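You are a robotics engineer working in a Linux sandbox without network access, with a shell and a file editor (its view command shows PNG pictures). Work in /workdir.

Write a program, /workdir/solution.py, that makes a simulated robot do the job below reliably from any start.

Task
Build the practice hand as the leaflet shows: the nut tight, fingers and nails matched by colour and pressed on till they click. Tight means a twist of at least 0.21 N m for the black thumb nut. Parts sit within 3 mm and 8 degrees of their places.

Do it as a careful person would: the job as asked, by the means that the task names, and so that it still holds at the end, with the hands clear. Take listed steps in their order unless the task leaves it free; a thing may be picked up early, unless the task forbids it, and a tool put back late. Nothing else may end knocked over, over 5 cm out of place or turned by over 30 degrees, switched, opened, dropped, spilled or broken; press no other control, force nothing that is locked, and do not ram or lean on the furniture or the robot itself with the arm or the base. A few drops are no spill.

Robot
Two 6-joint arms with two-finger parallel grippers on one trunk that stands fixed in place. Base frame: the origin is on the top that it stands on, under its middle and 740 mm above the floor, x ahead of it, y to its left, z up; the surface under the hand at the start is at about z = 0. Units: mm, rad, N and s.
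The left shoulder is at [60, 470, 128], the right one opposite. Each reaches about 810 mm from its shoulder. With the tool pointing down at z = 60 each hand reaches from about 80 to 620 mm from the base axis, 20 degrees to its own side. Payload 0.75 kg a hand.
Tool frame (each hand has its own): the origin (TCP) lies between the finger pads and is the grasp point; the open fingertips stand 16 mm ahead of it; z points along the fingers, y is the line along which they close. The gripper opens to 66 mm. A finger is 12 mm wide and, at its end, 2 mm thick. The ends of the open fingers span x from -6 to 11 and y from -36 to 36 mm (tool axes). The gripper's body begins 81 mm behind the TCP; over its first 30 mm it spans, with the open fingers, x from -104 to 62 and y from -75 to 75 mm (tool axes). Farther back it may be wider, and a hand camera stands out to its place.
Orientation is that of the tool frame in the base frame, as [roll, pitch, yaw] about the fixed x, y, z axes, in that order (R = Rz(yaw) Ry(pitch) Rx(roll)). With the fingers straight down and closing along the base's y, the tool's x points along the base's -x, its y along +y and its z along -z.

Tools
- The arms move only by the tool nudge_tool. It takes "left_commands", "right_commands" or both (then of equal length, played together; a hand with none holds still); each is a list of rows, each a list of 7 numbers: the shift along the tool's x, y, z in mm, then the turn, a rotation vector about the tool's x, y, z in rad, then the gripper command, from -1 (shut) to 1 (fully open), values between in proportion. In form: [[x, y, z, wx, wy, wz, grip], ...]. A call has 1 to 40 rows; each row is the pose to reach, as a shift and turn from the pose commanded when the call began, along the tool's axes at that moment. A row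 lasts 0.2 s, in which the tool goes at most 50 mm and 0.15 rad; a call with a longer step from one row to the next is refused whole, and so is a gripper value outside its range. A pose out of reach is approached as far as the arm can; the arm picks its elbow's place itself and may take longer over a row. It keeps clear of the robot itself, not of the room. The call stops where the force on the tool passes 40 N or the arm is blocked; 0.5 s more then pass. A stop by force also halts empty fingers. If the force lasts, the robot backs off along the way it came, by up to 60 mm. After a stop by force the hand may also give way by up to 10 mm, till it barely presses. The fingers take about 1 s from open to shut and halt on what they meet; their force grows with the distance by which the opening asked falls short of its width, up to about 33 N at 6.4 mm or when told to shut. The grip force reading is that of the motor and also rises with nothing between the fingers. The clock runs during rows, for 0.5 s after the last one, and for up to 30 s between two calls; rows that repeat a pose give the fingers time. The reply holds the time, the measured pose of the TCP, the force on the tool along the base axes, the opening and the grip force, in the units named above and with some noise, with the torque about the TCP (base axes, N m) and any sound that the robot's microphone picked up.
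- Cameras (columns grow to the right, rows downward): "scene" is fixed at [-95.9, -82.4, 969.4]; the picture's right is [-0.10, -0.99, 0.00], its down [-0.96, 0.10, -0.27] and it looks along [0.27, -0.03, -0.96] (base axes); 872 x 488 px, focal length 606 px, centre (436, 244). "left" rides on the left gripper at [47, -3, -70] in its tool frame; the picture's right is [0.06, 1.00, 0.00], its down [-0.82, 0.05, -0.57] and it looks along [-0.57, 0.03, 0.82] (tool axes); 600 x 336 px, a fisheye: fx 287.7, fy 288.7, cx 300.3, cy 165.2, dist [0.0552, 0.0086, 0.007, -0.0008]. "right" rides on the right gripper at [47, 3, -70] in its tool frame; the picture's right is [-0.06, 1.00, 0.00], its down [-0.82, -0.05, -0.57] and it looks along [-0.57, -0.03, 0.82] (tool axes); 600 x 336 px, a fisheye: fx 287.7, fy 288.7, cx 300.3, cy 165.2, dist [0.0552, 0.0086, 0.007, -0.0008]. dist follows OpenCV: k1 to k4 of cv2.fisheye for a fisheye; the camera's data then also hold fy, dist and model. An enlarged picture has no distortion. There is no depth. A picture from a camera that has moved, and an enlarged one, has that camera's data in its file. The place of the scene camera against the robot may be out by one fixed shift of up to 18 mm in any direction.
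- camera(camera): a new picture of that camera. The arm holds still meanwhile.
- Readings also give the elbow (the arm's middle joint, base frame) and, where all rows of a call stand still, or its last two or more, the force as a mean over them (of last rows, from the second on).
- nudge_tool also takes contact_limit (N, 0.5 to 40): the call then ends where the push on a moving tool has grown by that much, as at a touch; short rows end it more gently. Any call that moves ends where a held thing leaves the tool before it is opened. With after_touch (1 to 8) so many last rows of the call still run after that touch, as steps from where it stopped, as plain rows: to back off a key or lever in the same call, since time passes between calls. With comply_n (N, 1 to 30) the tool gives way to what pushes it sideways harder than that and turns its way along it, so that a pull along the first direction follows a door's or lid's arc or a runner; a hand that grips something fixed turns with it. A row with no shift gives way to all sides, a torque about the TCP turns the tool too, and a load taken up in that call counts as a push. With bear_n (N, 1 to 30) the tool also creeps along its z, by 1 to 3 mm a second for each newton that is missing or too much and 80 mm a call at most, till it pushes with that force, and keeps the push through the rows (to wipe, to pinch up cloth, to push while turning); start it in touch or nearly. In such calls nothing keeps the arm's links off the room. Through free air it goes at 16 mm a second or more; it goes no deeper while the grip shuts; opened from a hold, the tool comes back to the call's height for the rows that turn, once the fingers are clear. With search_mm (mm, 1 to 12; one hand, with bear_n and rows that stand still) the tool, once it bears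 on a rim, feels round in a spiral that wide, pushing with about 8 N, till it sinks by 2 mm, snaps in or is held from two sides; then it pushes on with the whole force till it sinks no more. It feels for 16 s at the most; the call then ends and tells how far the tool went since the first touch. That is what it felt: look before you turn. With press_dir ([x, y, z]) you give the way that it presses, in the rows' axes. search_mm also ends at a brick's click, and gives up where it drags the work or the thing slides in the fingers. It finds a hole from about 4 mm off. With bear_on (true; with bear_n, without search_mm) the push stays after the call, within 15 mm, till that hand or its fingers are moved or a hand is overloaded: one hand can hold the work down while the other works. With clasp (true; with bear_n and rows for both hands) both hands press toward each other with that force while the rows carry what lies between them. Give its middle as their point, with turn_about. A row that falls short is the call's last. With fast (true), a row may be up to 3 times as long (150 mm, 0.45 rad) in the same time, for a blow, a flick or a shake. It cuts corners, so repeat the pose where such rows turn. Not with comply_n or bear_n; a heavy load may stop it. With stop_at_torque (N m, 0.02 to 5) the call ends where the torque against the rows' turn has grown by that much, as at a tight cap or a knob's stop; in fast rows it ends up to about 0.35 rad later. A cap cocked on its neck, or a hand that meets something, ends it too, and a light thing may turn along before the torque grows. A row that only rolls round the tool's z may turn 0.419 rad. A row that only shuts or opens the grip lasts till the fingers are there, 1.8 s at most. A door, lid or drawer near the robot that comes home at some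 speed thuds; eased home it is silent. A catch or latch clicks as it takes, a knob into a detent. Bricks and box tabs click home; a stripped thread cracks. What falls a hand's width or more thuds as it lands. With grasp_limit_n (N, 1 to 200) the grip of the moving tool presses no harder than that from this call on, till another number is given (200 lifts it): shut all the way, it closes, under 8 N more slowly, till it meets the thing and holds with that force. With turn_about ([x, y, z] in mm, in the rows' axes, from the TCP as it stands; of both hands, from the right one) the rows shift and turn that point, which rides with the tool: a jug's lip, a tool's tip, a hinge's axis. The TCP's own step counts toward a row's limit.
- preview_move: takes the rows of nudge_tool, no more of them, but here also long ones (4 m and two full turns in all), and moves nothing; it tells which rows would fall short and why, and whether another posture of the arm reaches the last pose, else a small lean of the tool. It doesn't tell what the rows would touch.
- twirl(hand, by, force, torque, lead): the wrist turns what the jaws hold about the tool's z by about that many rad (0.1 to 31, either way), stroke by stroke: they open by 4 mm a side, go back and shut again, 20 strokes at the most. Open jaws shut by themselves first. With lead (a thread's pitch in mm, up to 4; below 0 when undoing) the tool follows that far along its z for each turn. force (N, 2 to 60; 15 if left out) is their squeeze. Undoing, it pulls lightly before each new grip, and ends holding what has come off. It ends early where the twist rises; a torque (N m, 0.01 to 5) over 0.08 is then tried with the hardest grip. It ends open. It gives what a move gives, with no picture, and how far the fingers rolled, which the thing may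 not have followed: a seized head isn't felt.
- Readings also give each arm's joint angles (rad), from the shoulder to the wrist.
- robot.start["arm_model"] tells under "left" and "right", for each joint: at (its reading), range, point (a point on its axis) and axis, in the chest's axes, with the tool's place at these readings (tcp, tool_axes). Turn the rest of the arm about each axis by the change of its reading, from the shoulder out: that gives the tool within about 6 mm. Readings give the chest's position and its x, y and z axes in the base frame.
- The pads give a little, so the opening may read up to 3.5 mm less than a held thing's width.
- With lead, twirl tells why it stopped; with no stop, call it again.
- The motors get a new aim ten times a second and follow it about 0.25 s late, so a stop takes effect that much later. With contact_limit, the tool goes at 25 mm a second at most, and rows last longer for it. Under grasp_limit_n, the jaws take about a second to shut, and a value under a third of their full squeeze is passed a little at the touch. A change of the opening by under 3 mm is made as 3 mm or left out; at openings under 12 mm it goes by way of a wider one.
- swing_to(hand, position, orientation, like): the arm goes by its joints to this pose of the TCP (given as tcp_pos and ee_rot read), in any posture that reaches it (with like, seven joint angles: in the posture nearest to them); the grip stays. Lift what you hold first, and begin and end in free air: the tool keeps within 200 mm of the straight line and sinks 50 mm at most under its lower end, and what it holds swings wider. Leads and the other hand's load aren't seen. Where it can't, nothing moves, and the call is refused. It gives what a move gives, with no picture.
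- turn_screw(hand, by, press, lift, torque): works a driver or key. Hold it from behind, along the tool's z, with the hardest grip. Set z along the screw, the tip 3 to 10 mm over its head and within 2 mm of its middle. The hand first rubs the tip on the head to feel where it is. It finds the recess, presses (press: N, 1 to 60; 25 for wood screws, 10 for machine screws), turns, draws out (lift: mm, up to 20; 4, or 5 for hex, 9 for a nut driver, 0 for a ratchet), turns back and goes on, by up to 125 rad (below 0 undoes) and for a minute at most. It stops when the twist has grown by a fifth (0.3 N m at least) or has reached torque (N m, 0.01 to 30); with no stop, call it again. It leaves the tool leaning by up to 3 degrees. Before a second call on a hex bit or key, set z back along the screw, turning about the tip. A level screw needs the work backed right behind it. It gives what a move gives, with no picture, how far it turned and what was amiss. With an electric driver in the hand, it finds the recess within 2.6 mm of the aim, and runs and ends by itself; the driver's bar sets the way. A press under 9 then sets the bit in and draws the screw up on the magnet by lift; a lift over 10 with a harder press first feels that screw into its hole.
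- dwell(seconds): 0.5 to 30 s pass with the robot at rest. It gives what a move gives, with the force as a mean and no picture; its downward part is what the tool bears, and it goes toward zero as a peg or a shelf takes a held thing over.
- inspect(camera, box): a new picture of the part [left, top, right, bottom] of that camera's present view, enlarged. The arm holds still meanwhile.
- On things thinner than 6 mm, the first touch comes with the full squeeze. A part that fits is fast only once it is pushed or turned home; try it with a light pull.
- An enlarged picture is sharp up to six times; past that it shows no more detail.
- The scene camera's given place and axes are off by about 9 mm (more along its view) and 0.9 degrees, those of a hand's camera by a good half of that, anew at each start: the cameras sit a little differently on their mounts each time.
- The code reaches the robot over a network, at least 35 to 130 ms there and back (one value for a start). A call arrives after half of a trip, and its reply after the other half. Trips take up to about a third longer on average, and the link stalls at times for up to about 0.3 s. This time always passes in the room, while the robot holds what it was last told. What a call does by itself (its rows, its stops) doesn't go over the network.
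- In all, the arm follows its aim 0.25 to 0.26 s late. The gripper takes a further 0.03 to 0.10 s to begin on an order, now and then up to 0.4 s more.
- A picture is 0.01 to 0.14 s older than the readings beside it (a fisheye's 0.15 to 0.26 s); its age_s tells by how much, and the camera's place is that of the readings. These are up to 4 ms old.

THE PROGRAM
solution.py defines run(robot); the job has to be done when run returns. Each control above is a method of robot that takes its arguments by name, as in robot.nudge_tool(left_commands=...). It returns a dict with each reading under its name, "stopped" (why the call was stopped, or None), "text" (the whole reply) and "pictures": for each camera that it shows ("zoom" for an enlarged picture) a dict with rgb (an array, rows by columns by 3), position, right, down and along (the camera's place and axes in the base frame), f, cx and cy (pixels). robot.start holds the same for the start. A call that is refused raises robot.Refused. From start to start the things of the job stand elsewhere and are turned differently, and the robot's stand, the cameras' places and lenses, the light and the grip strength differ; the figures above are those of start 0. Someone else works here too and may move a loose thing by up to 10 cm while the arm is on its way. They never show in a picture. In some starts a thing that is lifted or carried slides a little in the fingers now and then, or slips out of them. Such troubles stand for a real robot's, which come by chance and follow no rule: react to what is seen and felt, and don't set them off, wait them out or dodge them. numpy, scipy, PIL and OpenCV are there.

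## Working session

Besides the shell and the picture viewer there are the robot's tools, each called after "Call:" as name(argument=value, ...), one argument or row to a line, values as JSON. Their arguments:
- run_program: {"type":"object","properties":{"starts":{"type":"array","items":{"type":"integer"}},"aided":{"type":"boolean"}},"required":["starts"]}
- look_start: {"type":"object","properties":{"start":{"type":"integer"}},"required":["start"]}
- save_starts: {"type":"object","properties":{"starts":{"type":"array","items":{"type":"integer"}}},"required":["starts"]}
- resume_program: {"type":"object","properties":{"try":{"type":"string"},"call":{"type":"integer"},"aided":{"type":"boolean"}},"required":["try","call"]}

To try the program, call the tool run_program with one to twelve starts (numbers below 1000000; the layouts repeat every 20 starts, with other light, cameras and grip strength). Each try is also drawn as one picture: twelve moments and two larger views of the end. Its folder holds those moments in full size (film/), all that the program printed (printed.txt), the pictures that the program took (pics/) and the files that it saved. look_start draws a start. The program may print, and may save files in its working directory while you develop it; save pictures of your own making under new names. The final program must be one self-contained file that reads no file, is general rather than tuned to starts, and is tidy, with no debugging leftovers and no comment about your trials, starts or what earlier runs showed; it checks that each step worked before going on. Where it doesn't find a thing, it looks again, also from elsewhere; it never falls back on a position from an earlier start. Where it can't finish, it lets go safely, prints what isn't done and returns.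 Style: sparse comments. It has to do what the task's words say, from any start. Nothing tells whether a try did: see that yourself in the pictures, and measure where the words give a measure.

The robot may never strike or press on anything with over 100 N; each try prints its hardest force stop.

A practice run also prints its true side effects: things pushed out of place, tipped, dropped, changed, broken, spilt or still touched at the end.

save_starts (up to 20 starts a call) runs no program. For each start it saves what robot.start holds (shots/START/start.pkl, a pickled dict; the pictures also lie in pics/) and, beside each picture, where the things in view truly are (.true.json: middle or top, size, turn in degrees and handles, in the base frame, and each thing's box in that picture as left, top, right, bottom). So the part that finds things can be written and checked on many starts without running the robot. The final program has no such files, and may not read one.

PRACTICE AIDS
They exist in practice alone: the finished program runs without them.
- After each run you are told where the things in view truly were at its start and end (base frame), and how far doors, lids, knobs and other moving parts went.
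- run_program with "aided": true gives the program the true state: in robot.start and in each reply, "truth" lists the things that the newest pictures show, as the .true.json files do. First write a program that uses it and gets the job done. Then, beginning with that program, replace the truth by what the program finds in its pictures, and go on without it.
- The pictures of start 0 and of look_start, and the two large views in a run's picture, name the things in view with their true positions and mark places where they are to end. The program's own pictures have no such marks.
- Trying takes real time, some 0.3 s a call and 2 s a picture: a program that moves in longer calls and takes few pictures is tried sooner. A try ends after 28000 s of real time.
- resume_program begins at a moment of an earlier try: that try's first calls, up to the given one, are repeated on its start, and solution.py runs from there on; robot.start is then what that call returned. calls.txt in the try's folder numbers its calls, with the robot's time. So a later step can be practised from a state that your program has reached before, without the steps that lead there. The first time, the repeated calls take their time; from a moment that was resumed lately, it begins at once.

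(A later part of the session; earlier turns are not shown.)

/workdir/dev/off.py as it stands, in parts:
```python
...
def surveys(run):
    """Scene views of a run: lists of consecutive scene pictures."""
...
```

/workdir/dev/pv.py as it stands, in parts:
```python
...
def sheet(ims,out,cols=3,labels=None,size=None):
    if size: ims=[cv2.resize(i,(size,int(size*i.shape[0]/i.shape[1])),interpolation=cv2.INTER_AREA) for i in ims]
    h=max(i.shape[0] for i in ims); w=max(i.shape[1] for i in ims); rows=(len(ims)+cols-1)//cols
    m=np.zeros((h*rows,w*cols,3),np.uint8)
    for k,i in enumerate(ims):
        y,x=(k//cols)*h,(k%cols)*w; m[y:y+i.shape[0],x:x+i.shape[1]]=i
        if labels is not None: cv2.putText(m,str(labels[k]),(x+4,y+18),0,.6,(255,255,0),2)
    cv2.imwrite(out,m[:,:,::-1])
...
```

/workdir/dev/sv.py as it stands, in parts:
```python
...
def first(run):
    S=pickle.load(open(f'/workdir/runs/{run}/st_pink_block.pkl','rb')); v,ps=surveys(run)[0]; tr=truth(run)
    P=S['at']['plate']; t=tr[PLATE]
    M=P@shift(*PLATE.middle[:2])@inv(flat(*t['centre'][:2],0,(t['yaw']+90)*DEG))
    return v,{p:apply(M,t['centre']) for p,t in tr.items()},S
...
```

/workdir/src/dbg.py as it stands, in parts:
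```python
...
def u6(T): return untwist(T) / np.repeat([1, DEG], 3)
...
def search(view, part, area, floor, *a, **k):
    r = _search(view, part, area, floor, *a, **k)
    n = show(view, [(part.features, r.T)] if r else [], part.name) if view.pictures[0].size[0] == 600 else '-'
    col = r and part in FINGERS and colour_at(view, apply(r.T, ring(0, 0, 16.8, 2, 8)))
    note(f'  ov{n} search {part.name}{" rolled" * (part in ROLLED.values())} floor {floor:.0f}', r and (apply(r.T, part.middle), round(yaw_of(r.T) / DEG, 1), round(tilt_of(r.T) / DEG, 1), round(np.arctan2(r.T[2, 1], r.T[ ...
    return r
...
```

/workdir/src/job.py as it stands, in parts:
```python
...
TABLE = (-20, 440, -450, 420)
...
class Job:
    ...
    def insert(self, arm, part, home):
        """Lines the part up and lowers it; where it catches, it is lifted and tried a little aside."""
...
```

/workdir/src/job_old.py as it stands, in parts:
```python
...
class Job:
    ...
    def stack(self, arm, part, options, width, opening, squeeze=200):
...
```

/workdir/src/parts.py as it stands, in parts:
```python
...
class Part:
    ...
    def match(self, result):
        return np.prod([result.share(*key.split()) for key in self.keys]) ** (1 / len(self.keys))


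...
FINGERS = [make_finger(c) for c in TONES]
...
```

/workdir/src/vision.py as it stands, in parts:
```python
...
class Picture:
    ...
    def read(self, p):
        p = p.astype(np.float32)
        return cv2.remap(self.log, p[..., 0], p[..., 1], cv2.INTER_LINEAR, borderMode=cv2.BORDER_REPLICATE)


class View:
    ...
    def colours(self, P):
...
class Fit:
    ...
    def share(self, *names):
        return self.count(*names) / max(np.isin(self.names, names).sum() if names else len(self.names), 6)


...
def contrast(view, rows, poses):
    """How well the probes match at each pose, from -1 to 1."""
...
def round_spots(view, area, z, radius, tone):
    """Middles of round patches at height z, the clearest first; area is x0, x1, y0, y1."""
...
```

View /workdir/v/b.png

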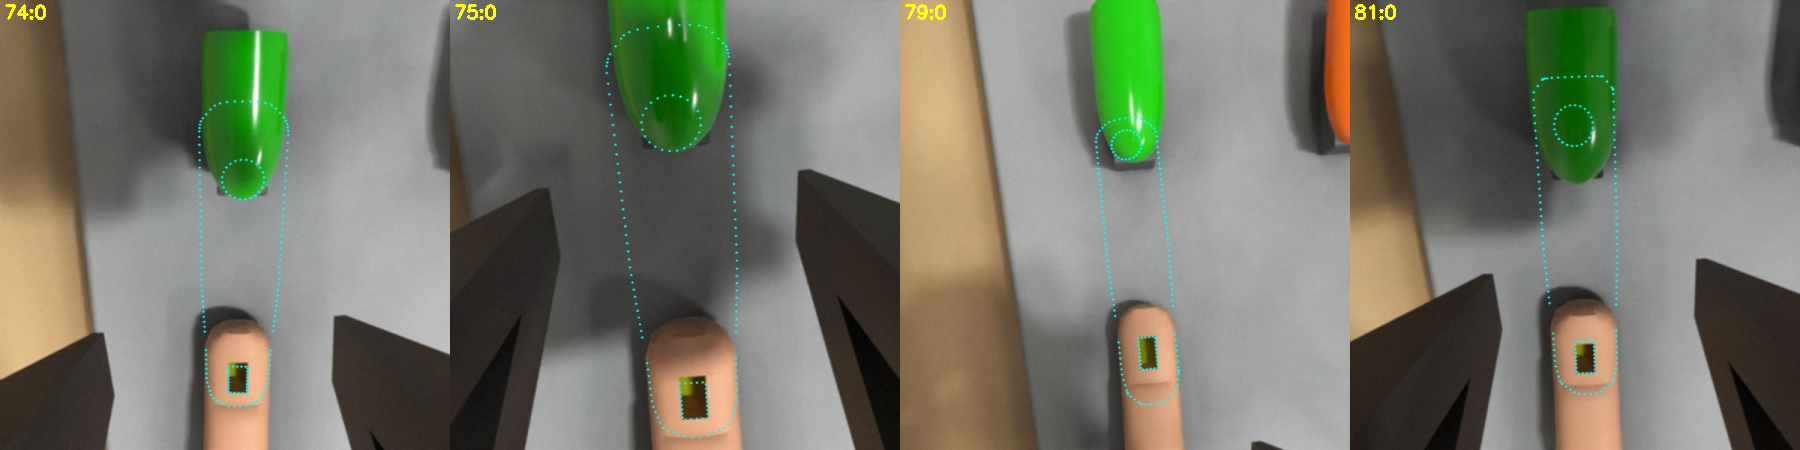

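View /workdir/v/a.png

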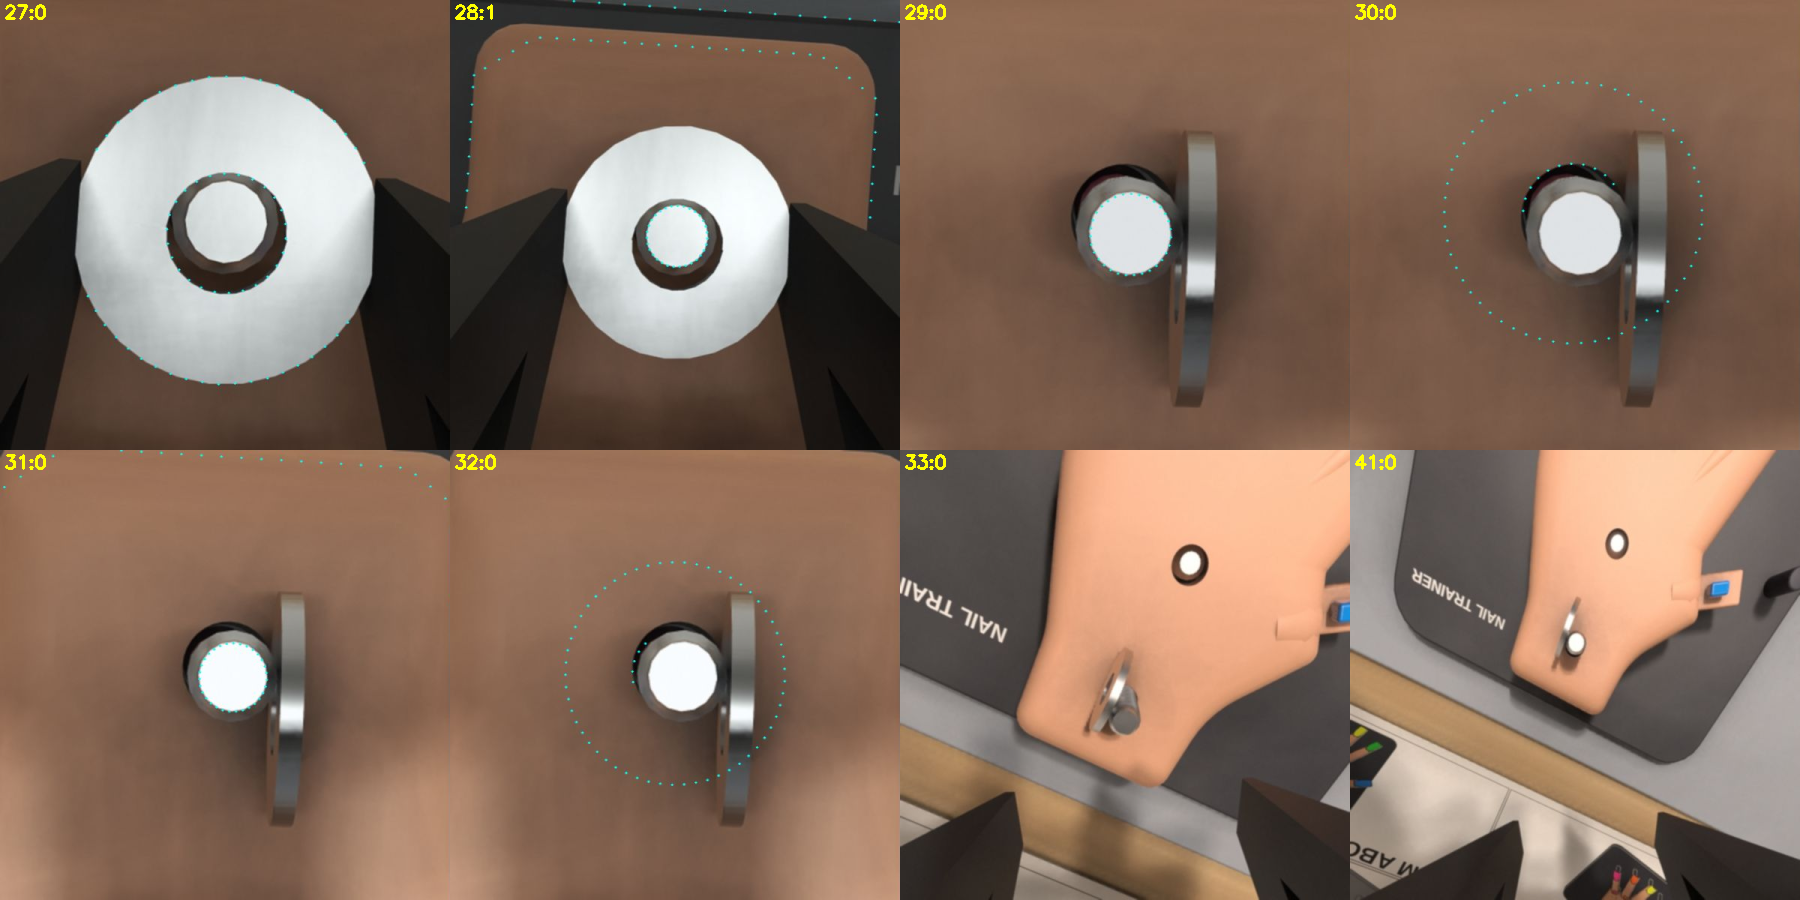

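```bash
cd /workdir/runs; python3 - <<'E'
import pickle,numpy as np
np.set_printoptions(precision=2,suppress=True,linewidth=200)
L=pickle.load(open('058_start28/log.pkl','rb'))
for i in range(162,172):
    n,k,r=L[i]
    if n=='nudge_tool':
        print(i,n,{a:b for a,b in k.items() if 'commands' not in a}); print(np.array(k['left_commands'])[:,:3].T); print(r['text'][:900].replace('\n',' | '))
E
cat 058_start28/printed.txt | head -30; grep -c . 058_start28/calls.txt; grep -h "left the tool" */notes.txt | wc -l; for f in 05[4-8]*/notes.txt; do grep -H "EXC.*Slip" $f; done
```

```text
163 nudge_tool {}
[[ 12.4   12.4    7.89   3.33   2.1    0.87  -0.38  -1.64  -2.91  -2.91]
 [ -1.11  -1.11  -0.7   -0.43  -0.34  -0.27  -0.22  -0.19  -0.18  -0.18]
 [-21.05 -21.05 -13.29  -5.56  -2.94  -0.33   2.27   4.88   7.47   7.47]]
t: 283.1 | left_tcp_pos: [315.3, -49.5, 92.5] | left_ee_rot: [3.135, -0.369, 0.03] | left_force: [3.4, -7.2, 5.1] | left_torque: [0.24, 0.18, 0.05] | left_width: 21.2 | left_grasp_force: 12.6 | left_joint angles: [1.232, 0.775, 0.0, 0.871, -0.356, 1.384, -1.834] | left_elbow: [144.0, 231.8, 300.9] | right_tcp_pos: [312.7, -405.9, 245.0] | right_ee_rot: [-3.14, 0.01, -3.117] | right_force: [-0.2, -0.1, 0.0] | right_torque: [-0.02, 0.01, -0.02] | right_width: 30.0 | right_grasp_force: 0.1 | right_joint angles: [0.251, -0.33, 0.0, 1.855, -0.003, 1.607, 0.227] | right_elbow: [19.9, -480.1, 431.0] | left joints allow a turn about the tool's z of: [1.222, -4.887] | chest position: [-0.1, 0.1, 128.0] | chest axes: [[1.0, 0.0, 0.0], [0.0, 1.0, 0.0], [0.0, 0.0, 1.0]]
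167 nudge_tool {}
[[ 15.56  15.56  11.21   6.82   5.6    4.37   3.13   1.87   0.61   0.61]
 [ -1.02  -1.02  -0.6   -0.31  -0.21  -0.13  -0.06  -0.02   0.     0.  ]
 [-29.01 -29.01 -21.4  -13.82 -11.2   -8.59  -5.98  -3.38  -0.77  -0.77]]
t: 286.4 | left_tcp_pos: [315.7, -49.4, 93.5] | left_ee_rot: [3.137, -0.37, 0.031] | left_force: [3.4, -8.3, 5.8] | left_torque: [0.23, 0.2, 0.12] | left_width: 21.2 | left_grasp_force: 12.3 | left_joint angles: [1.232, 0.775, 0.0, 0.866, -0.356, 1.389, -1.834] | left_elbow: [144.0, 231.8, 300.9] | right_tcp_pos: [312.7, -405.9, 245.0] | right_ee_rot: [-3.14, 0.01, -3.117] | right_force: [-0.4, -0.3, -0.3] | right_torque: [-0.02, -0.03, 0.03] | right_width: 30.0 | right_grasp_force: 0.1 | right_joint angles: [0.251, -0.33, 0.0, 1.855, -0.003, 1.607, 0.227] | right_elbow: [19.9, -480.1, 431.0] | left joints allow a turn about the tool's z of: [1.222, -4.887] | chest position: [-0.1, 0.1, 128.0] | chest axes: [[1.0, 0.0, 0.0], [0.0, 1.0, 0.0], [0.0, 0.0, 1.0]]
168 nudge_tool {}
[[ 0.25 -0.43 -1.12 -1.81 -1.81 -1.81]
 [-0.56 -0.58 -0.6  -0.63 -0.63 -0.63]
 [ 2.41  4.28  6.15  8.02  8.02  8.02]]
t: 288.5 | left_tcp_pos: [315.9, -50.1, 87.3] | left_ee_rot: [3.131, -0.372, 0.03] | left_force: [-0.9, 2.3, -0.8] | left_mean force: [1.42, -5.1, 5.04] | left_torque: [-0.37, 0.02, -0.1] | left_width: 9.0 | left_grasp_force: 22.3 | left_joint angles: [1.232, 0.777, 0.0, 0.885, -0.36, 1.365, -1.827] | left_elbow: [144.0, 232.1, 300.0] | right_tcp_pos: [312.7, -405.9, 245.0] | right_ee_rot: [-3.14, 0.01, -3.117] | right_force: [0.0, -0.5, 0.0] | right_mean force: [0.05, 0.01, -0.33] | right_torque: [-0.01, 0.03, -0.01] | right_width: 30.0 | right_grasp_force: 0.0 | right_joint angles: [0.251, -0.33, 0.0, 1.855, -0.003, 1.607, 0.227] | right_elbow: [19.9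, -480.1, 431.0] | left joints allow a turn about the tool's z of: [1.222, -4.887] | chest position: [-0.1, 0.1, 128.0] | chest axes: [[1.0, 0.0, 0.0], [0.0, 1.0, 0.0], [0.0, 0.0, 1.0]] | stopped in row 6 (left hand): the held thing left the tool; the commanded pose is now the measur
169 nudge_tool {}
[[0. 0. 0.]
 [0. 0. 0.]
 [0. 0. 0.]]
t: 290.1 | left_tcp_pos: [315.8, -50.1, 87.3] | left_ee_rot: [3.131, -0.372, 0.03] | left_force: [-0.2, 1.9, -0.9] | left_mean force: [-0.37, 1.89, -0.52] | left_torque: [-0.21, -0.04, -0.07] | left_width: 33.9 | left_grasp_force: 0.1 | left_joint angles: [1.232, 0.777, 0.0, 0.885, -0.36, 1.365, -1.827] | left_elbow: [144.0, 232.1, 300.0] | right_tcp_pos: [312.7, -405.9, 245.0] | right_ee_rot: [-3.14, 0.01, -3.117] | right_force: [0.0, 0.5, -0.5] | right_mean force: [-0.05, 0.09, 0.2] | right_torque: [-0.01, 0.0, -0.01] | right_width: 30.0 | right_grasp_force: 0.0 | right_joint angles: [0.251, -0.33, 0.0, 1.855, -0.003, 1.607, 0.227] | right_elbow: [19.9, -480.1, 431.0] | left joints allow a turn about the tool's z of: [1.222, -4.887] | chest position: [-0.1, 0.1, 128.0] | chest axes: [[1.0, 0.0, 0.0], [0.0, 1.0, 0.0], [0.0, 0.0, 1.0]]
170 nudge_tool {}
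[[ 11.27  13.4   13.4   13.4 ]
 [ -0.02   1.68   1.68   1.68]
 [-19.04 -41.45 -41.45 -41.45]]
t: 291.4 | left_tcp_pos: [315.6, -49.8, 121.3] | left_ee_rot: [3.138, -0.368, 0.023] | left_force: [-1.0, 8.2, -6.0] | left_mean force: [-3.22, 11.89, -6.6] | left_torque: [-0.24, -0.19, -0.12] | left_width: 33.9 | left_grasp_force: 0.1 | left_joint angles: [1.232, 0.775, 0.0, 0.773, -0.351, 1.477, -1.876] | left_elbow: [144.2, 231.9, 300.9] | right_tcp_pos: [312.7, -405.9, 245.0] | right_ee_rot: [-3.14, 0.01, -3.117] | right_force: [0.1, 0.1, 0.3] | right_mean force: [-0.08, -0.16, -0.06] | right_torque: [0.03, 0.02, 0.0] | right_width: 30.0 | right_grasp_force: 0.0 | right_joint angles: [0.251, -0.33, 0.0, 1.855, -0.003, 1.607, 0.227] | right_elbow: [19.9, -480.1, 431.0] | left joints allow a turn about the tool's z of: [1.047, -4.887] | chest position: [-0.1, 0.1, 128.0] | chest axes: [[1.0, 0.0, 0.0], [0.0, 1.0, 0.0], [0.0, 0.0, 1.0]]
Once more: the washer slipped out.
Left out: the washer could not be picked up.
Not done: washer, thumb nut, blue finger, green finger, yellow finger, orange finger, pink finger, blue nail, green nail, yellow nail, orange nail, pink nail.
354
10
058_start28/notes.txt:EXC insert Slip('the washer slipped out') call 168 tips [array([323.59, -72.63,  77.55]), array([ 307.68, -420.66,  230.47])]
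058_start38/notes.txt:EXC measure_parent Slip('the orange finger slipped out') call 575 tips [array([307.21, 421.42, 233.38]), array([ 211.4 , -225.83,   99.37])]
```

```bash
cd /workdir/dev; cat > gf.py <<'E'
exec(open('/workdir/dev/sv.py').read().split("if __name__")[0])
for run in ('058_start59','058_start23'):
    v,tr,S=first(run); p=FINGERS[1]; print(run,tr[p])
    for point,radius,tone in p.marks:
        print(round_spots(v,TABLE,8+point[2],radius,tone)[:14,:2].astype(int).tolist())
    x,y=tr[p][:2]
    r=search(v,p,(x-40,x+40,y-60,y+60),8)
    print(r and (u6(r.T),p.match(r),[(k,r.share(k)) for k in ('dot','slot','edge')],contrast(v,p.probes,r.T[None])))
    r=search(v,p,TABLE,8)
    print(r and (u6(r.T),p.match(r),[(k,r.share(k)) for k in ('dot','slot','edge')],contrast(v,p.probes,r.T[None])))
E
python3 gf.py
```

```text
058_start59 [ 149.14 -161.84   16.  ]
[[232, 249], [304, -133], [362, -249], [352, -251], [362, -266], [356, -132], [360, -242], [226, 226], [291, 262], [149, -252], [353, -266], [206, -251], [205, -268], [196, -255]]
[[133, 244], [343, 222], [163, 265], [306, 221], [195, 56], [247, 140], [263, 18], [305, -171], [233, 250], [357, -195], [262, -21], [305, -133], [205, -52], [174, 20]]
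(array([ 146.24, -128.33,   11.68,   16.87,   20.45,  -76.07]), np.float64(0.7071067811865476), [('dot', np.float64(1.0)), ('slot', np.float64(0.5)), ('edge', np.float64(0.20168067226890757))], array([0.58]))
(array([ 361.89, -247.96,    6.9 ,    2.7 ,   -2.5 ,   95.76]), np.float64(0.7637626158259734), [('dot', np.float64(0.5833333333333334)), ('slot', np.float64(1.0)), ('edge', np.float64(0.2222222222222222))], array([0.68]))
058_start23 [ 122.78 -200.05   16.  ]
[[215, 210], [409, -53], [280, -174], [325, -293], [335, -291], [334, -308], [275, 222], [122, -289], [325, -308], [209, 186], [178, -307], [179, -290], [403, -64], [169, -291]]
[[93, 198], [62, 174], [154, 20], [222, -16], [222, -56], [165, -86], [133, -15], [175, -231], [279, -212], [331, -238], [161, 102], [139, -56], [281, -175], [289, 180]]
(array([ 123.62, -168.14,    8.93,   14.28,   14.59,  -97.51]), np.float64(0.5801193511153214), [('dot', np.float64(0.875)), ('slot', np.float64(0.38461538461538464)), ('edge', np.float64(0.11764705882352941))], array([0.39]))
(array([ 333.02, -290.65,   13.14,   -0.01,    0.01,   93.74]), np.float64(0.5773502691896257), [('dot', np.float64(0.3333333333333333)), ('slot', np.float64(1.0)), ('edge', np.float64(0.20689655172413793))], array([0.66]))
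```

```bash
cd /workdir/dev; cat > gf2.py <<'E'
exec(open('/workdir/dev/sv.py').read().split("if __name__")[0])
sys.path.insert(0,'/workdir/dev'); from pv import sheet
ims=[]
for run in ('058_start59','058_start23'):
    v,tr,S=first(run); p=FINGERS[1]; x,y=tr[p][:2]
    xs,ys=np.meshgrid(np.arange(x-50,x+100,.25),np.arange(y-70,y+70,.25))
    c=np.exp(v.colours(np.stack([xs,ys,np.full(xs.shape,24)],-1)))-12
    ims.append(np.clip(np.nan_to_num(c),0,255).astype(np.uint8)[::-1])
    ims.append(surveys(run)[0][1][0]['rgb'])
sheet(ims,'/workdir/v/a.png',2,None,700)
E
python3 gf2.py; cat pv.py
```

```text
import pickle,sys,numpy as np,cv2
def sheet(ims,out,cols=3,labels=None,size=None):
    if size: ims=[cv2.resize(i,(size,int(size*i.shape[0]/i.shape[1])),interpolation=cv2.INTER_AREA) for i in ims]
    h=max(i.shape[0] for i in ims); w=max(i.shape[1] for i in ims); rows=(len(ims)+cols-1)//cols
    m=np.zeros((h*rows,w*cols,3),np.uint8)
    for k,i in enumerate(ims):
        y,x=(k//cols)*h,(k%cols)*w; m[y:y+i.shape[0],x:x+i.shape[1]]=i
        if labels is not None: cv2.putText(m,str(labels[k]),(x+4,y+18),0,.6,(255,255,0),2)
    cv2.imwrite(out,m[:,:,::-1])
if __name__=='__main__':
    P=pickle.load(open(sys.argv[1],'rb')); idx=eval(sys.argv[2])
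    sheet([P[i]['rgb'] for i in idx],'/workdir/v/a.png',int(sys.argv[3]),list(idx),int(sys.argv[4]) if len(sys.argv)>4 else None)
```

View /workdir/v/a.png

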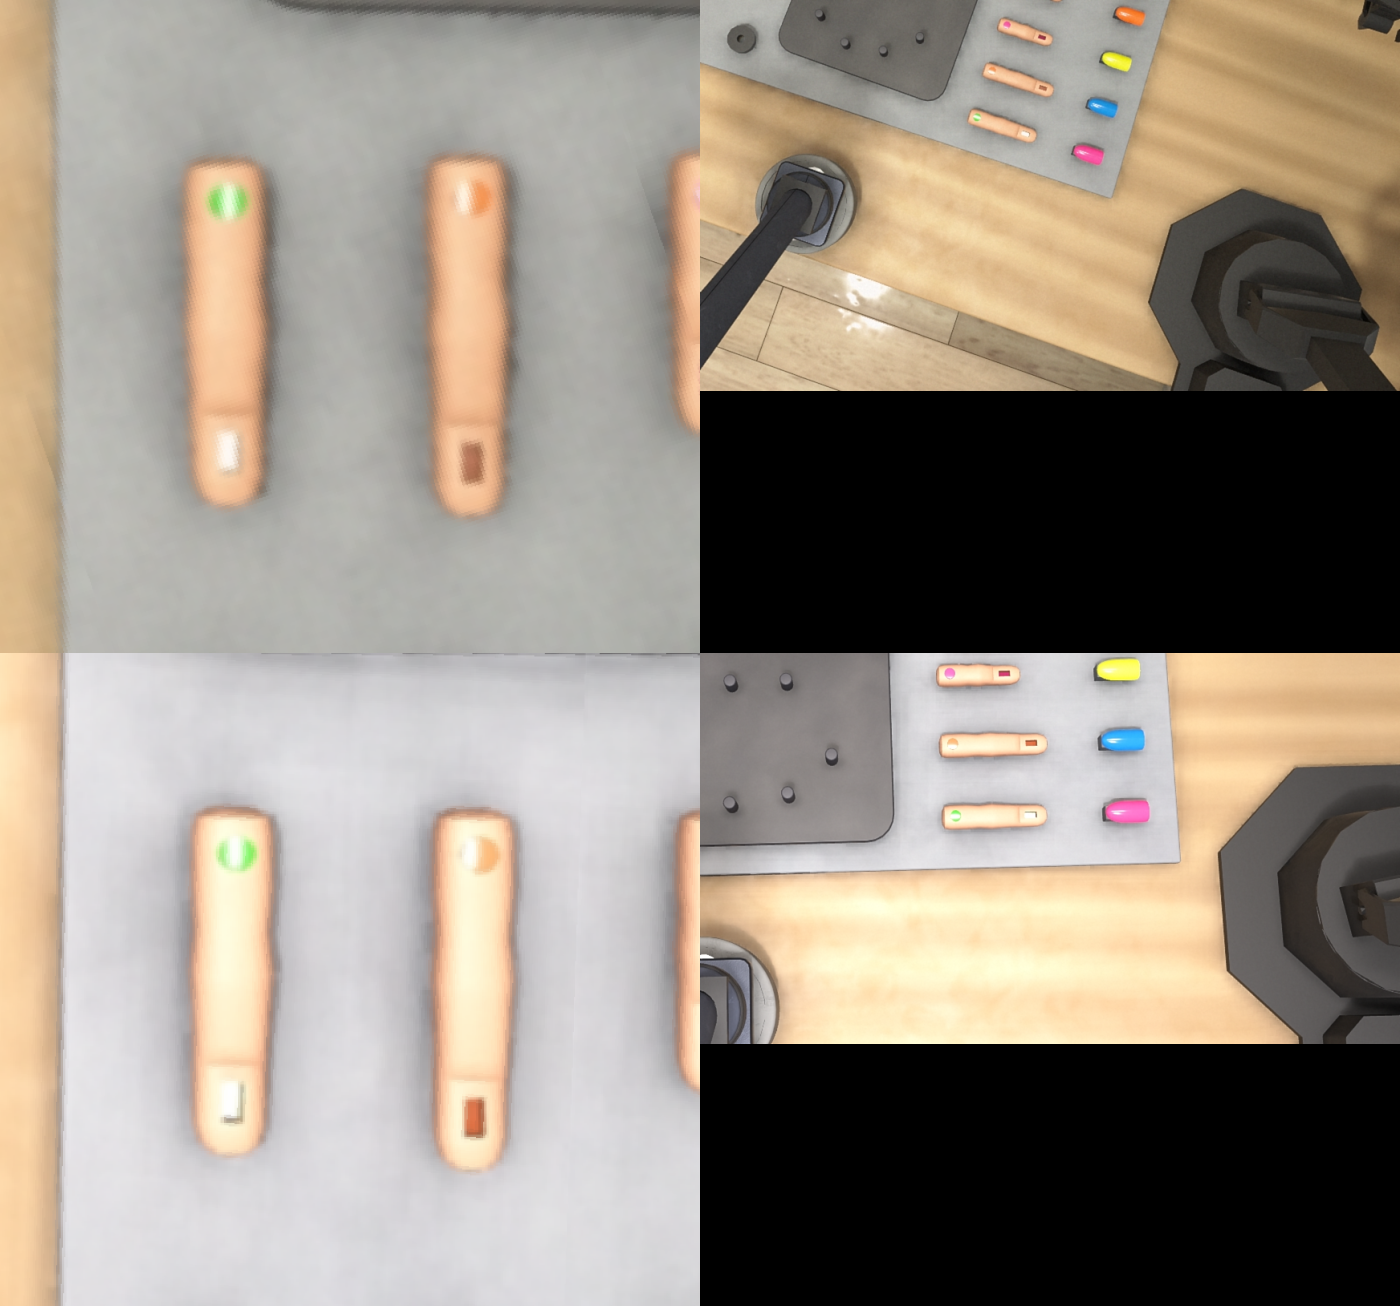

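```bash
cd /workdir/runs; for r in 05[4-8]_*; do echo -n "$r: "; sed -n '/== washer/,/== thumb_nut/p' $r/notes.txt | sed -n '/^picked/,$p' | grep -E "settle|sink|lower|EXC" | tail -n +2 | head -6 | sed -E 's/\[\[.*//; s/  +/ /g' | tr '\n' '|' | cut -c1-250; echo; done; nproc
```

```text
054_start5: 
055_start5: 
056_start5: 
057_start20:  settle True 2 [ 0.26 -0.39] [0.06 0.02 0.06] | sink [330.49 -34.27 75.89] [ 0.59 -1.54 4.31] 21.0| sink [330.46 -34.06 65.05] [-0.7 1.46 4.14] 21.0| sink [331.28 -34.85 64.72] [ 0.16 -7.85 17.39] 21.0| lower -0.0 [ 0.16 -7.85 17.39]|

057_start22:  settle True 3 [ 0.54 -0.37] [-0.29 -0.23 0.23] | sink [330.19 -36.26 81.8 ] [ 1.44 -6.52 7.46] 21.3| sink [330.5 -35.94 77.23] [ 1.32 -4.74 5.87] 21.3| sink [330.06 -35.9 69.29] [ 0.95 -3.22 5.17] 21.3| sink [330.26 -36. 63.81] [-0.09 -3.01 7.87] 21

057_start24:  settle True 2 [ 0.33 -1.3 ] [ 0.14 -0. 0.01] | sink [324.58 -40.21 78.44] [ 0.82 -4.67 4.27] 21.1| sink [324.47 -40.02 73.87] [ 1.09 -4.62 4.69] 21.1| sink [324.84 -39.99 66.61] [ 1.15 -3.81 4.73] 21.1| sink [324.92 -40.39 64.79] [ 0.48 -8.35 13.03]

057_start25:  settle True 8 [0.82 0.86] [-0.18 0.02 0.13] | sink [342.84 -36.13 79.04] [ 0.93 -2.68 4.28] 19.8| sink [342.5 -36.17 75.23] [ 0.94 -2.49 4.6 ] 19.8| sink [342.99 -37.17 69.8 ] [ 1.03 -1.4 4.33] 19.8| sink [342.83 -36.49 63.44] [-1.01 2.75 3.93] 19.8

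057_start29: 
057_start30:  settle True 9 [ 0.43 -0.62] [ 0.01 -0.06 0.19] | sink [328.28 -8.62 77.76] [ 1.61 -3.18 4.82] 21.2| sink [328.01 -8.41 72.2 ] [ 1.14 -3.41 5.08] 21.2| sink [328.14 -7.77 64.55] [ 0.41 -2.6 6.54] 21.2| sink [329.02 -8.88 64.66] [-1.76 0.48 14.13] 21.

057_start33:  settle True 8 [ 0.62 -1.27] [0.17 0.14 0.11] | sink [342.55 -59.11 77.9 ] [ 2.91 -8.97 5.43] 21.1| sink [342.88 -59.68 73.42] [ 1.83 -5.67 5.46] 21.1| sink [342.69 -59.8 68.92] [ 2.25 -6.01 5.26] 21.1| sink [342.53 -59.28 64.95] [ 1.87 -5.81 6.04] 2

057_start35:  settle True 4 [0.55 0.54] [-0.05 0.09 -0.04] | sink [345.56 -31.48 79.76] [ 1.62 -4.93 5.21] 21.3| sink [345.77 -32.6 75.67] [ 1.27 -4.04 5.44] 21.3| sink [345.81 -32.56 68.98] [ 1.27 -4.69 5.17] 21.3| sink [345.97 -32.61 64.49] [ 1.76 -8.73 10.45] 

057_start36:  settle True 1 [ 0.18 -1.24] [-0. 0.02 0.2 ] | sink [308.31 -32.64 75.23] [ 1.1 -2.53 4.9 ] 21.1| sink [308.4 -32.65 64.76] [ 0.45 -3.49 4.76] 21.1| sink [308.8 -33.01 64.57] [ 0.39 -8.73 18.04] 21.4| lower 0.2 [ 0.39 -8.73 18.04]|

057_start37:  settle True 2 [ 0.4 -0.24] [-0.01 -0.3 0.16] | sink [325. -55.59 78.89] [ 0.74 -3.26 4.43] 21.2| sink [325.46 -55.72 69.53] [ 0.57 -2.94 4.92] 21.2| sink [325.98 -55.76 64.68] [ 0.31 -7.62 13.55] 21.2| lower -1.3 [ 0.31 -7.62 13.55]|

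057_start39:  settle True 8 [ 0.43 -0.41] [-0.06 0.21 -0.34] | sink [363.65 -17.26 78.78] [-0.73 2.27 3.06] 21.0| sink [362.91 -16.5 75.36] [ 1.05 -2.24 4.45] 21.0| sink [363.39 -17.6 70.76] [ 0.27 -1.21 4.86] 21.0| sink [363.54 -17.62 66.32] [-0.22 -0.98 5.96] 2

057_start56:  settle True 2 [ 0.41 -0.4 ] [0.09 0.17 0.17] | sink [350.35 -52.01 78.16] [ 1.19 -3.61 4.85] 21.2| sink [349.99 -51.49 73.38] [ 1.04 -3.35 4.68] 21.2| sink [350.14 -51.53 66.4 ] [ 0.73 -2.2 4.79] 21.2| sink [350.54 -52.03 64.29] [ 0.9 -7.29 11.36] 2

058_start21:  settle True 3 [0.24 0.95] [-0.15 -0.07 0.13] | sink [337.16 -58.48 80.78] [ 2.38 -6.01 4.36] 21.0| sink [337.22 -59.1 78.89] [ 1.14 -3.17 5.09] 21.0| sink [337.2 -58.75 76.01] [0.14 1.01 3.78] 21.0| sink [336.83 -59.45 71.35] [ 1.33 -3.38 4.61] 21.0

058_start23:  settle True 5 [0.18 0. ] [ 0.12 -0.03 0.03] | sink [309.04 -37.03 77.98] [ 1.79 -5.16 5.39] 21.0| sink [309.15 -36.91 73.97] [ 1.48 -4.19 5.47] 21.0| sink [309.45 -38.09 65.9 ] [ 1.31 -3.86 5.28] 21.0| sink [309.76 -38.27 64.84] [ 1.1 -10.89 16.7 ] 

058_start26:  settle True 6 [0.72 0.48] [ 0.04 0.15 -0.01] | sink [325.75 -28.94 81.27] [0.04 0.6 4.14] 19.7| sink [325.97 -28.97 80.99] [ 0.64 -6.33 9.59] 19.7| lower 17.1 [ 0.64 -6.33 9.59]| settle True 7 [0.42 0.67] [-0.15 -0.17 -0.05] | settle True 4 [ 0.52 -

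058_start27:  settle True 1 [ 0.18 -1.1 ] [ 0.11 0.06 -0.04] | sink [332.65 -38.15 75.43] [-1.01 1.58 3.77] 21.1| sink [333.13 -37.98 64.75] [-0.5 -0.18 4.04] 21.1| sink [333.4 -38.77 64.39] [-0.29 -8.88 17.76] 21.1| lower 0.0 [-0.29 -8.88 17.76]|

058_start28:  settle True 1 [ 0.29 -0.97] [ 0.16 -0.02 -0. ] |EXC insert Slip('the washer slipped out') call 168 tips [array([323.59, -72.63, 77.55]), array([ 307.68, -420.66, 230.47])]|EXC fetch Trouble('the washer could not be picked up') call 348 tips [array([

058_start31:  settle True 5 [0.06 0.3 ] [ 0.16 -0.1 0.07] | sink [344.59 -65.07 76.59] [1.01 2.52 4.75] 21.1| sink [344.52 -65.16 70.38] [1.26 2.29 4.81] 21.1| sink [344.99 -64.31 63.39] [-1.11 -2.06 6.53] 21.1| sink [346.24 -64.02 63.18] [-3.19 -2.58 15.64] 20.1

058_start32:  settle True 1 [0.18 2.25] [-0.03 -0.18 -0.15] | sink [327.45 -63.99 84.28] [ 7.12 -17.51 2.23] 21.3| sink [327.3 -64.06 81.87] [ 6.26 -16.06 2.45] 21.3| sink [327.46 -64.64 81. ] [ 5.98 -15.14 2.74] 21.3| lower 16.0 [ 5.98 -15.14 2.74]| settle True 

058_start34:  settle True 3 [ 0.25 -0.16] [-0.04 0.01 0.08] | sink [326.64 -90.32 78.45] [-3.38 8.61 0.32] 21.1| sink [326.34 -90.1 74.75] [ 1.49 -6.15 5.32] 21.1| sink [326.85 -90.66 69.25] [ 0.66 -5.09 6.03] 21.1| sink [327.03 -90.55 63.88] [ 2.16 -8.62 7.48] 2

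058_start38:  settle True 3 [ 0.33 -0.55] [ 0.21 -0. -0.02] | sink [341.95 -72.84 79.61] [ 2.8 -8.65 4.19] 21.2| sink [341.44 -72.4 75.17] [ 2.67 -8.8 4.23] 21.2| sink [341.87 -72.83 70.19] [ 2.02 -6.69 4.31] 21.2| sink [341.88 -72.1 64.89] [ 1.4 -6.12 4.82] 21.2

058_start49:  settle True 1 [ 0.42 -0.49] [0.1 0.13 0.2 ] | sink [334.42 -48.83 77.83] [ 2.25 -6.13 5.17] 19.7| sink [334.18 -49.08 69.8 ] [ 1.93 -4.65 5.51] 19.7| sink [334.89 -49.56 64.48] [ 0.63 -3.53 8.23] 19.7| lower -1.2 [ 0.63 -3.53 8.23]|

058_start59:  settle True 1 [ 0.24 -0.07] [ 0.12 -0.02 -0.13] | sink [345.02 -0.97 77.14] [ 0.29 -1.83 4.82] 19.8| sink [344.86 -0.99 67.41] [ 0.37 -1.96 5.18] 19.8| sink [346.02 -1.93 64.34] [ 0.44 -5.84 15.47] 19.8| sink [346.11 -2.05 64.35] [-0.58 -5.2 17.43] 

058_start69:  settle True 2 [0.35 0.1 ] [ 0.02 -0.14 0.23] | sink [296.33 -57.28 78.53] [ 1.64 -4.55 4.99] 21.2| sink [296.48 -57.57 74.35] [ 1.39 -4.84 5.28] 21.2| sink [296.34 -57.68 66.13] [ 0.59 -4.87 5.41] 21.2| sink [297.13 -58.2 63.85] [ 2.01 -12.42 15.56]

2
```

```bash
cd /workdir/runs; cat 05[4-8]_*/notes.txt | grep -E "^  ov[0-9]+ [a-z]+ finger " | sed -E 's/.*(dot [0-9\/]+)?.*edge ([0-9]+)\/([0-9]+).*/\2 \3/' | awk '$2>0{b=int($1/$2*10); h[b]++} END{for(i=0;i<=10;i++) print i/10,h[i]}'; grep -c . /dev/null; grep -E "^  ov[0-9]+ [a-z]+ finger " 05[4-8]_*/notes.txt | awk '{split($NF,a,"/"); if ($(NF-1)=="edge" && a[1]/a[2]<.5) print}' | grep -v -E "start59|start23" | cut -c1-170 | head -40
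```

```text
0 8
0.1 87
0.2 36
0.3 18
0.4 37
0.5 36
0.6 74
0.7 167
0.8 336
0.9 195
1 
0
054_start5/notes.txt:  ov16 blue finger 0.42 d [ 0.79  0.32 -0.04  0.06  0.04  0.72] dot 24/24 slot 9/26 edge 19/74
057_start20/notes.txt:  ov134 blue finger 0.61 d [ 0.06 -0.09  0.2   0.01  0.24  0.08] dot 24/24 slot 5/5 edge 28/65
057_start22/notes.txt:  ov127 blue finger 0.61 d [-0.12 -0.08  0.19 -0.01  0.22 -0.1 ] dot 24/24 slot 5/5 edge 31/69
057_start22/notes.txt:  ov139 green finger 0.58 d [-0.15 -0.02  0.06  0.01  0.01 -0.  ] dot 23/24 edge 37/79
057_start22/notes.txt:  ov154 yellow finger 0.50 d [ 0.77 -0.19  0.11  0.02  0.2   0.07] dot 20/24 slot 2/2 edge 41/100
057_start22/notes.txt:  ov169 orange finger 0.58 d [ 0.27 -0.03 -0.01  0.02 -0.04  0.01] dot 24/24 slot 0/2 edge 45/92
057_start24/notes.txt:  ov64 green finger 0.62 d [ 0.44 -0.05  0.05 -0.03 -0.12 -0.22] dot 24/24 slot 26/26 edge 56/120
057_start24/notes.txt:  ov128 blue finger 0.60 d [ 0.01  0.07  0.1   0.02  0.12 -0.22] dot 24/24 slot 6/6 edge 11/38
057_start24/notes.txt:  ov140 green finger 0.59 d [ 0.15 -0.05  0.02  0.01  0.05 -0.31] dot 20/24 slot 5/5 edge 23/52
057_start24/notes.txt:  ov155 yellow finger 0.43 d [ 0.71 -0.16  0.03  0.02  0.21 -0.32] dot 19/24 slot 3/3 edge 27/88
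057_start24/notes.txt:  ov170 orange finger 0.56 d [ 0.62 -0.    0.09  0.    0.24 -0.36] dot 23/24 slot 3/3 edge 36/83
057_start24/notes.txt:  ov182 pink finger 0.62 d [ 0.69  0.13 -0.02  0.    0.07  0.04] dot 24/24 slot 3/3 edge 19/47
057_start25/notes.txt:  ov129 blue finger 0.45 d [-0.48  0.24  0.09 -0.01  0.01 -0.03] dot 24/24 edge 16/65
057_start25/notes.txt:  ov161 yellow finger 0.43 d [ 0.46  0.03 -0.04 -0.01 -0.11 -0.15] dot 20/24 edge 30/92
057_start25/notes.txt:  ov176 orange finger 0.50 d [ 0.22 -0.14 -0.03 -0.01 -0.07  0.1 ] dot 24/24 edge 33/91
057_start25/notes.txt:  ov191 pink finger 0.59 d [-0.14  0.01  0.05 -0.02 -0.01 -0.09] dot 24/24 edge 30/67
057_start30/notes.txt:  ov126 blue finger 0.57 d [ 0.06 -0.4   0.1  -0.03  0.1  -0.5 ] dot 24/24 slot 10/10 edge 22/65
057_start30/notes.txt:  ov156 yellow finger 0.63 d [ 0.11  0.04  0.14 -0.01  0.08  0.43] dot 24/24 slot 13/13 edge 51/103
057_start33/notes.txt:  ov140 blue finger 0.49 d [-0.1   0.07  0.05  0.01  0.03  0.17] dot 19/24 slot 3/3 edge 25/68
057_start33/notes.txt:  ov167 yellow finger 0.49 d [ 0.96 -0.05  0.05 -0.    0.15 -0.41] dot 18/24 slot 2/2 edge 41/99
057_start33/notes.txt:  ov179 orange finger 0.52 d [ 0.47  0.01 -0.07  0.   -0.09 -0.44] dot 21/24 slot 0/1 edge 38/89
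057_start35/notes.txt:  ov133 blue finger 0.53 d [ 0.14 -0.09  0.1   0.03  0.15  0.31] dot 24/24 slot 4/4 edge 20/62
057_start36/notes.txt:  ov134 blue finger 0.50 d [-0.09  0.07  0.03  0.    0.02 -0.27] dot 19/24 slot 11/11 edge 11/47
057_start36/notes.txt:  ov146 green finger 0.55 d [ 0.09  0.01  0.07 -0.03  0.09  0.05] dot 17/24 slot 6/6 edge 39/83
057_start36/notes.txt:  ov158 yellow finger 0.36 d [ 0.29  0.86 -0.01  0.02 -0.03 -0.73] dot 15/24 slot 0/1 edge 28/94
057_start36/notes.txt:  ov173 orange finger 0.54 d [ 1.35  0.02 -0.06  0.02  0.13 -0.11] dot 24/24 slot 6/6 edge 35/90
057_start36/notes.txt:  ov188 pink finger 0.61 d [ 0.1   0.04  0.03 -0.02  0.03 -0.09] dot 24/24 slot 1/1 edge 32/68
057_start37/notes.txt:  ov127 blue finger 0.49 d [-0.28  0.06  0.1   0.01  0.09  0.05] dot 24/24 slot 1/1 edge 11/48
057_start37/notes.txt:  ov142 green finger 0.51 d [-0.22  0.27  0.06  0.03  0.02 -0.02] dot 24/24 edge 23/69
057_start37/notes.txt:  ov157 yellow finger 0.50 d [ 0.57  0.12 -0.03 -0.03 -0.09 -0.2 ] dot 21/24 edge 39/97
057_start37/notes.txt:  ov169 orange finger 0.53 d [ 0.33 -0.05 -0.08 -0.   -0.08 -0.18] dot 24/24 edge 20/59
057_start37/notes.txt:  ov184 pink finger 0.60 d [ 0.02 -0.03 -0.01  0.   -0.03  0.06] dot 24/24 edge 30/66
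057_start39/notes.txt:  ov127 blue finger 0.59 d [ 0.1  -0.03  0.14  0.01  0.1   0.26] dot 17/24 slot 13/13 edge 35/74
057_start39/notes.txt:  ov139 green finger 0.59 d [-0.03  0.04 -0.02  0.02 -0.05  0.36] dot 22/24 edge 41/83
057_start39/notes.txt:  ov160 yellow finger 0.35 d [ 0.17 -0.08 -0.03 -0.03 -0.04 -0.24] dot 19/24 edge 11/62
057_start39/notes.txt:  ov264 orange finger 0.42 d [ 0.19  0.02 -0.05  0.01 -0.07  0.05] dot 22/24 edge 6/43
057_start39/notes.txt:  ov324 orange finger 0.41 d [ 0.1  -0.06 -0.04  0.01 -0.06  0.11] dot 20/24 edge 6/39
057_start39/notes.txt:  ov353 orange finger 0.42 d [ 0.06 -0.05 -0.03  0.01 -0.05  0.08] dot 21/24 edge 6/41
057_start39/notes.txt:  ov406 pink finger 0.42 d [ 0.52  2.68 -0.05 -0.04 -0.02 -0.96] dot 21/24 edge 2/31
057_start39/notes.txt:  ov424 pink finger 0.24 d [-0.09  1.01  0.01 -0.01  0.   -0.31] dot 11/24 edge 8/55
```

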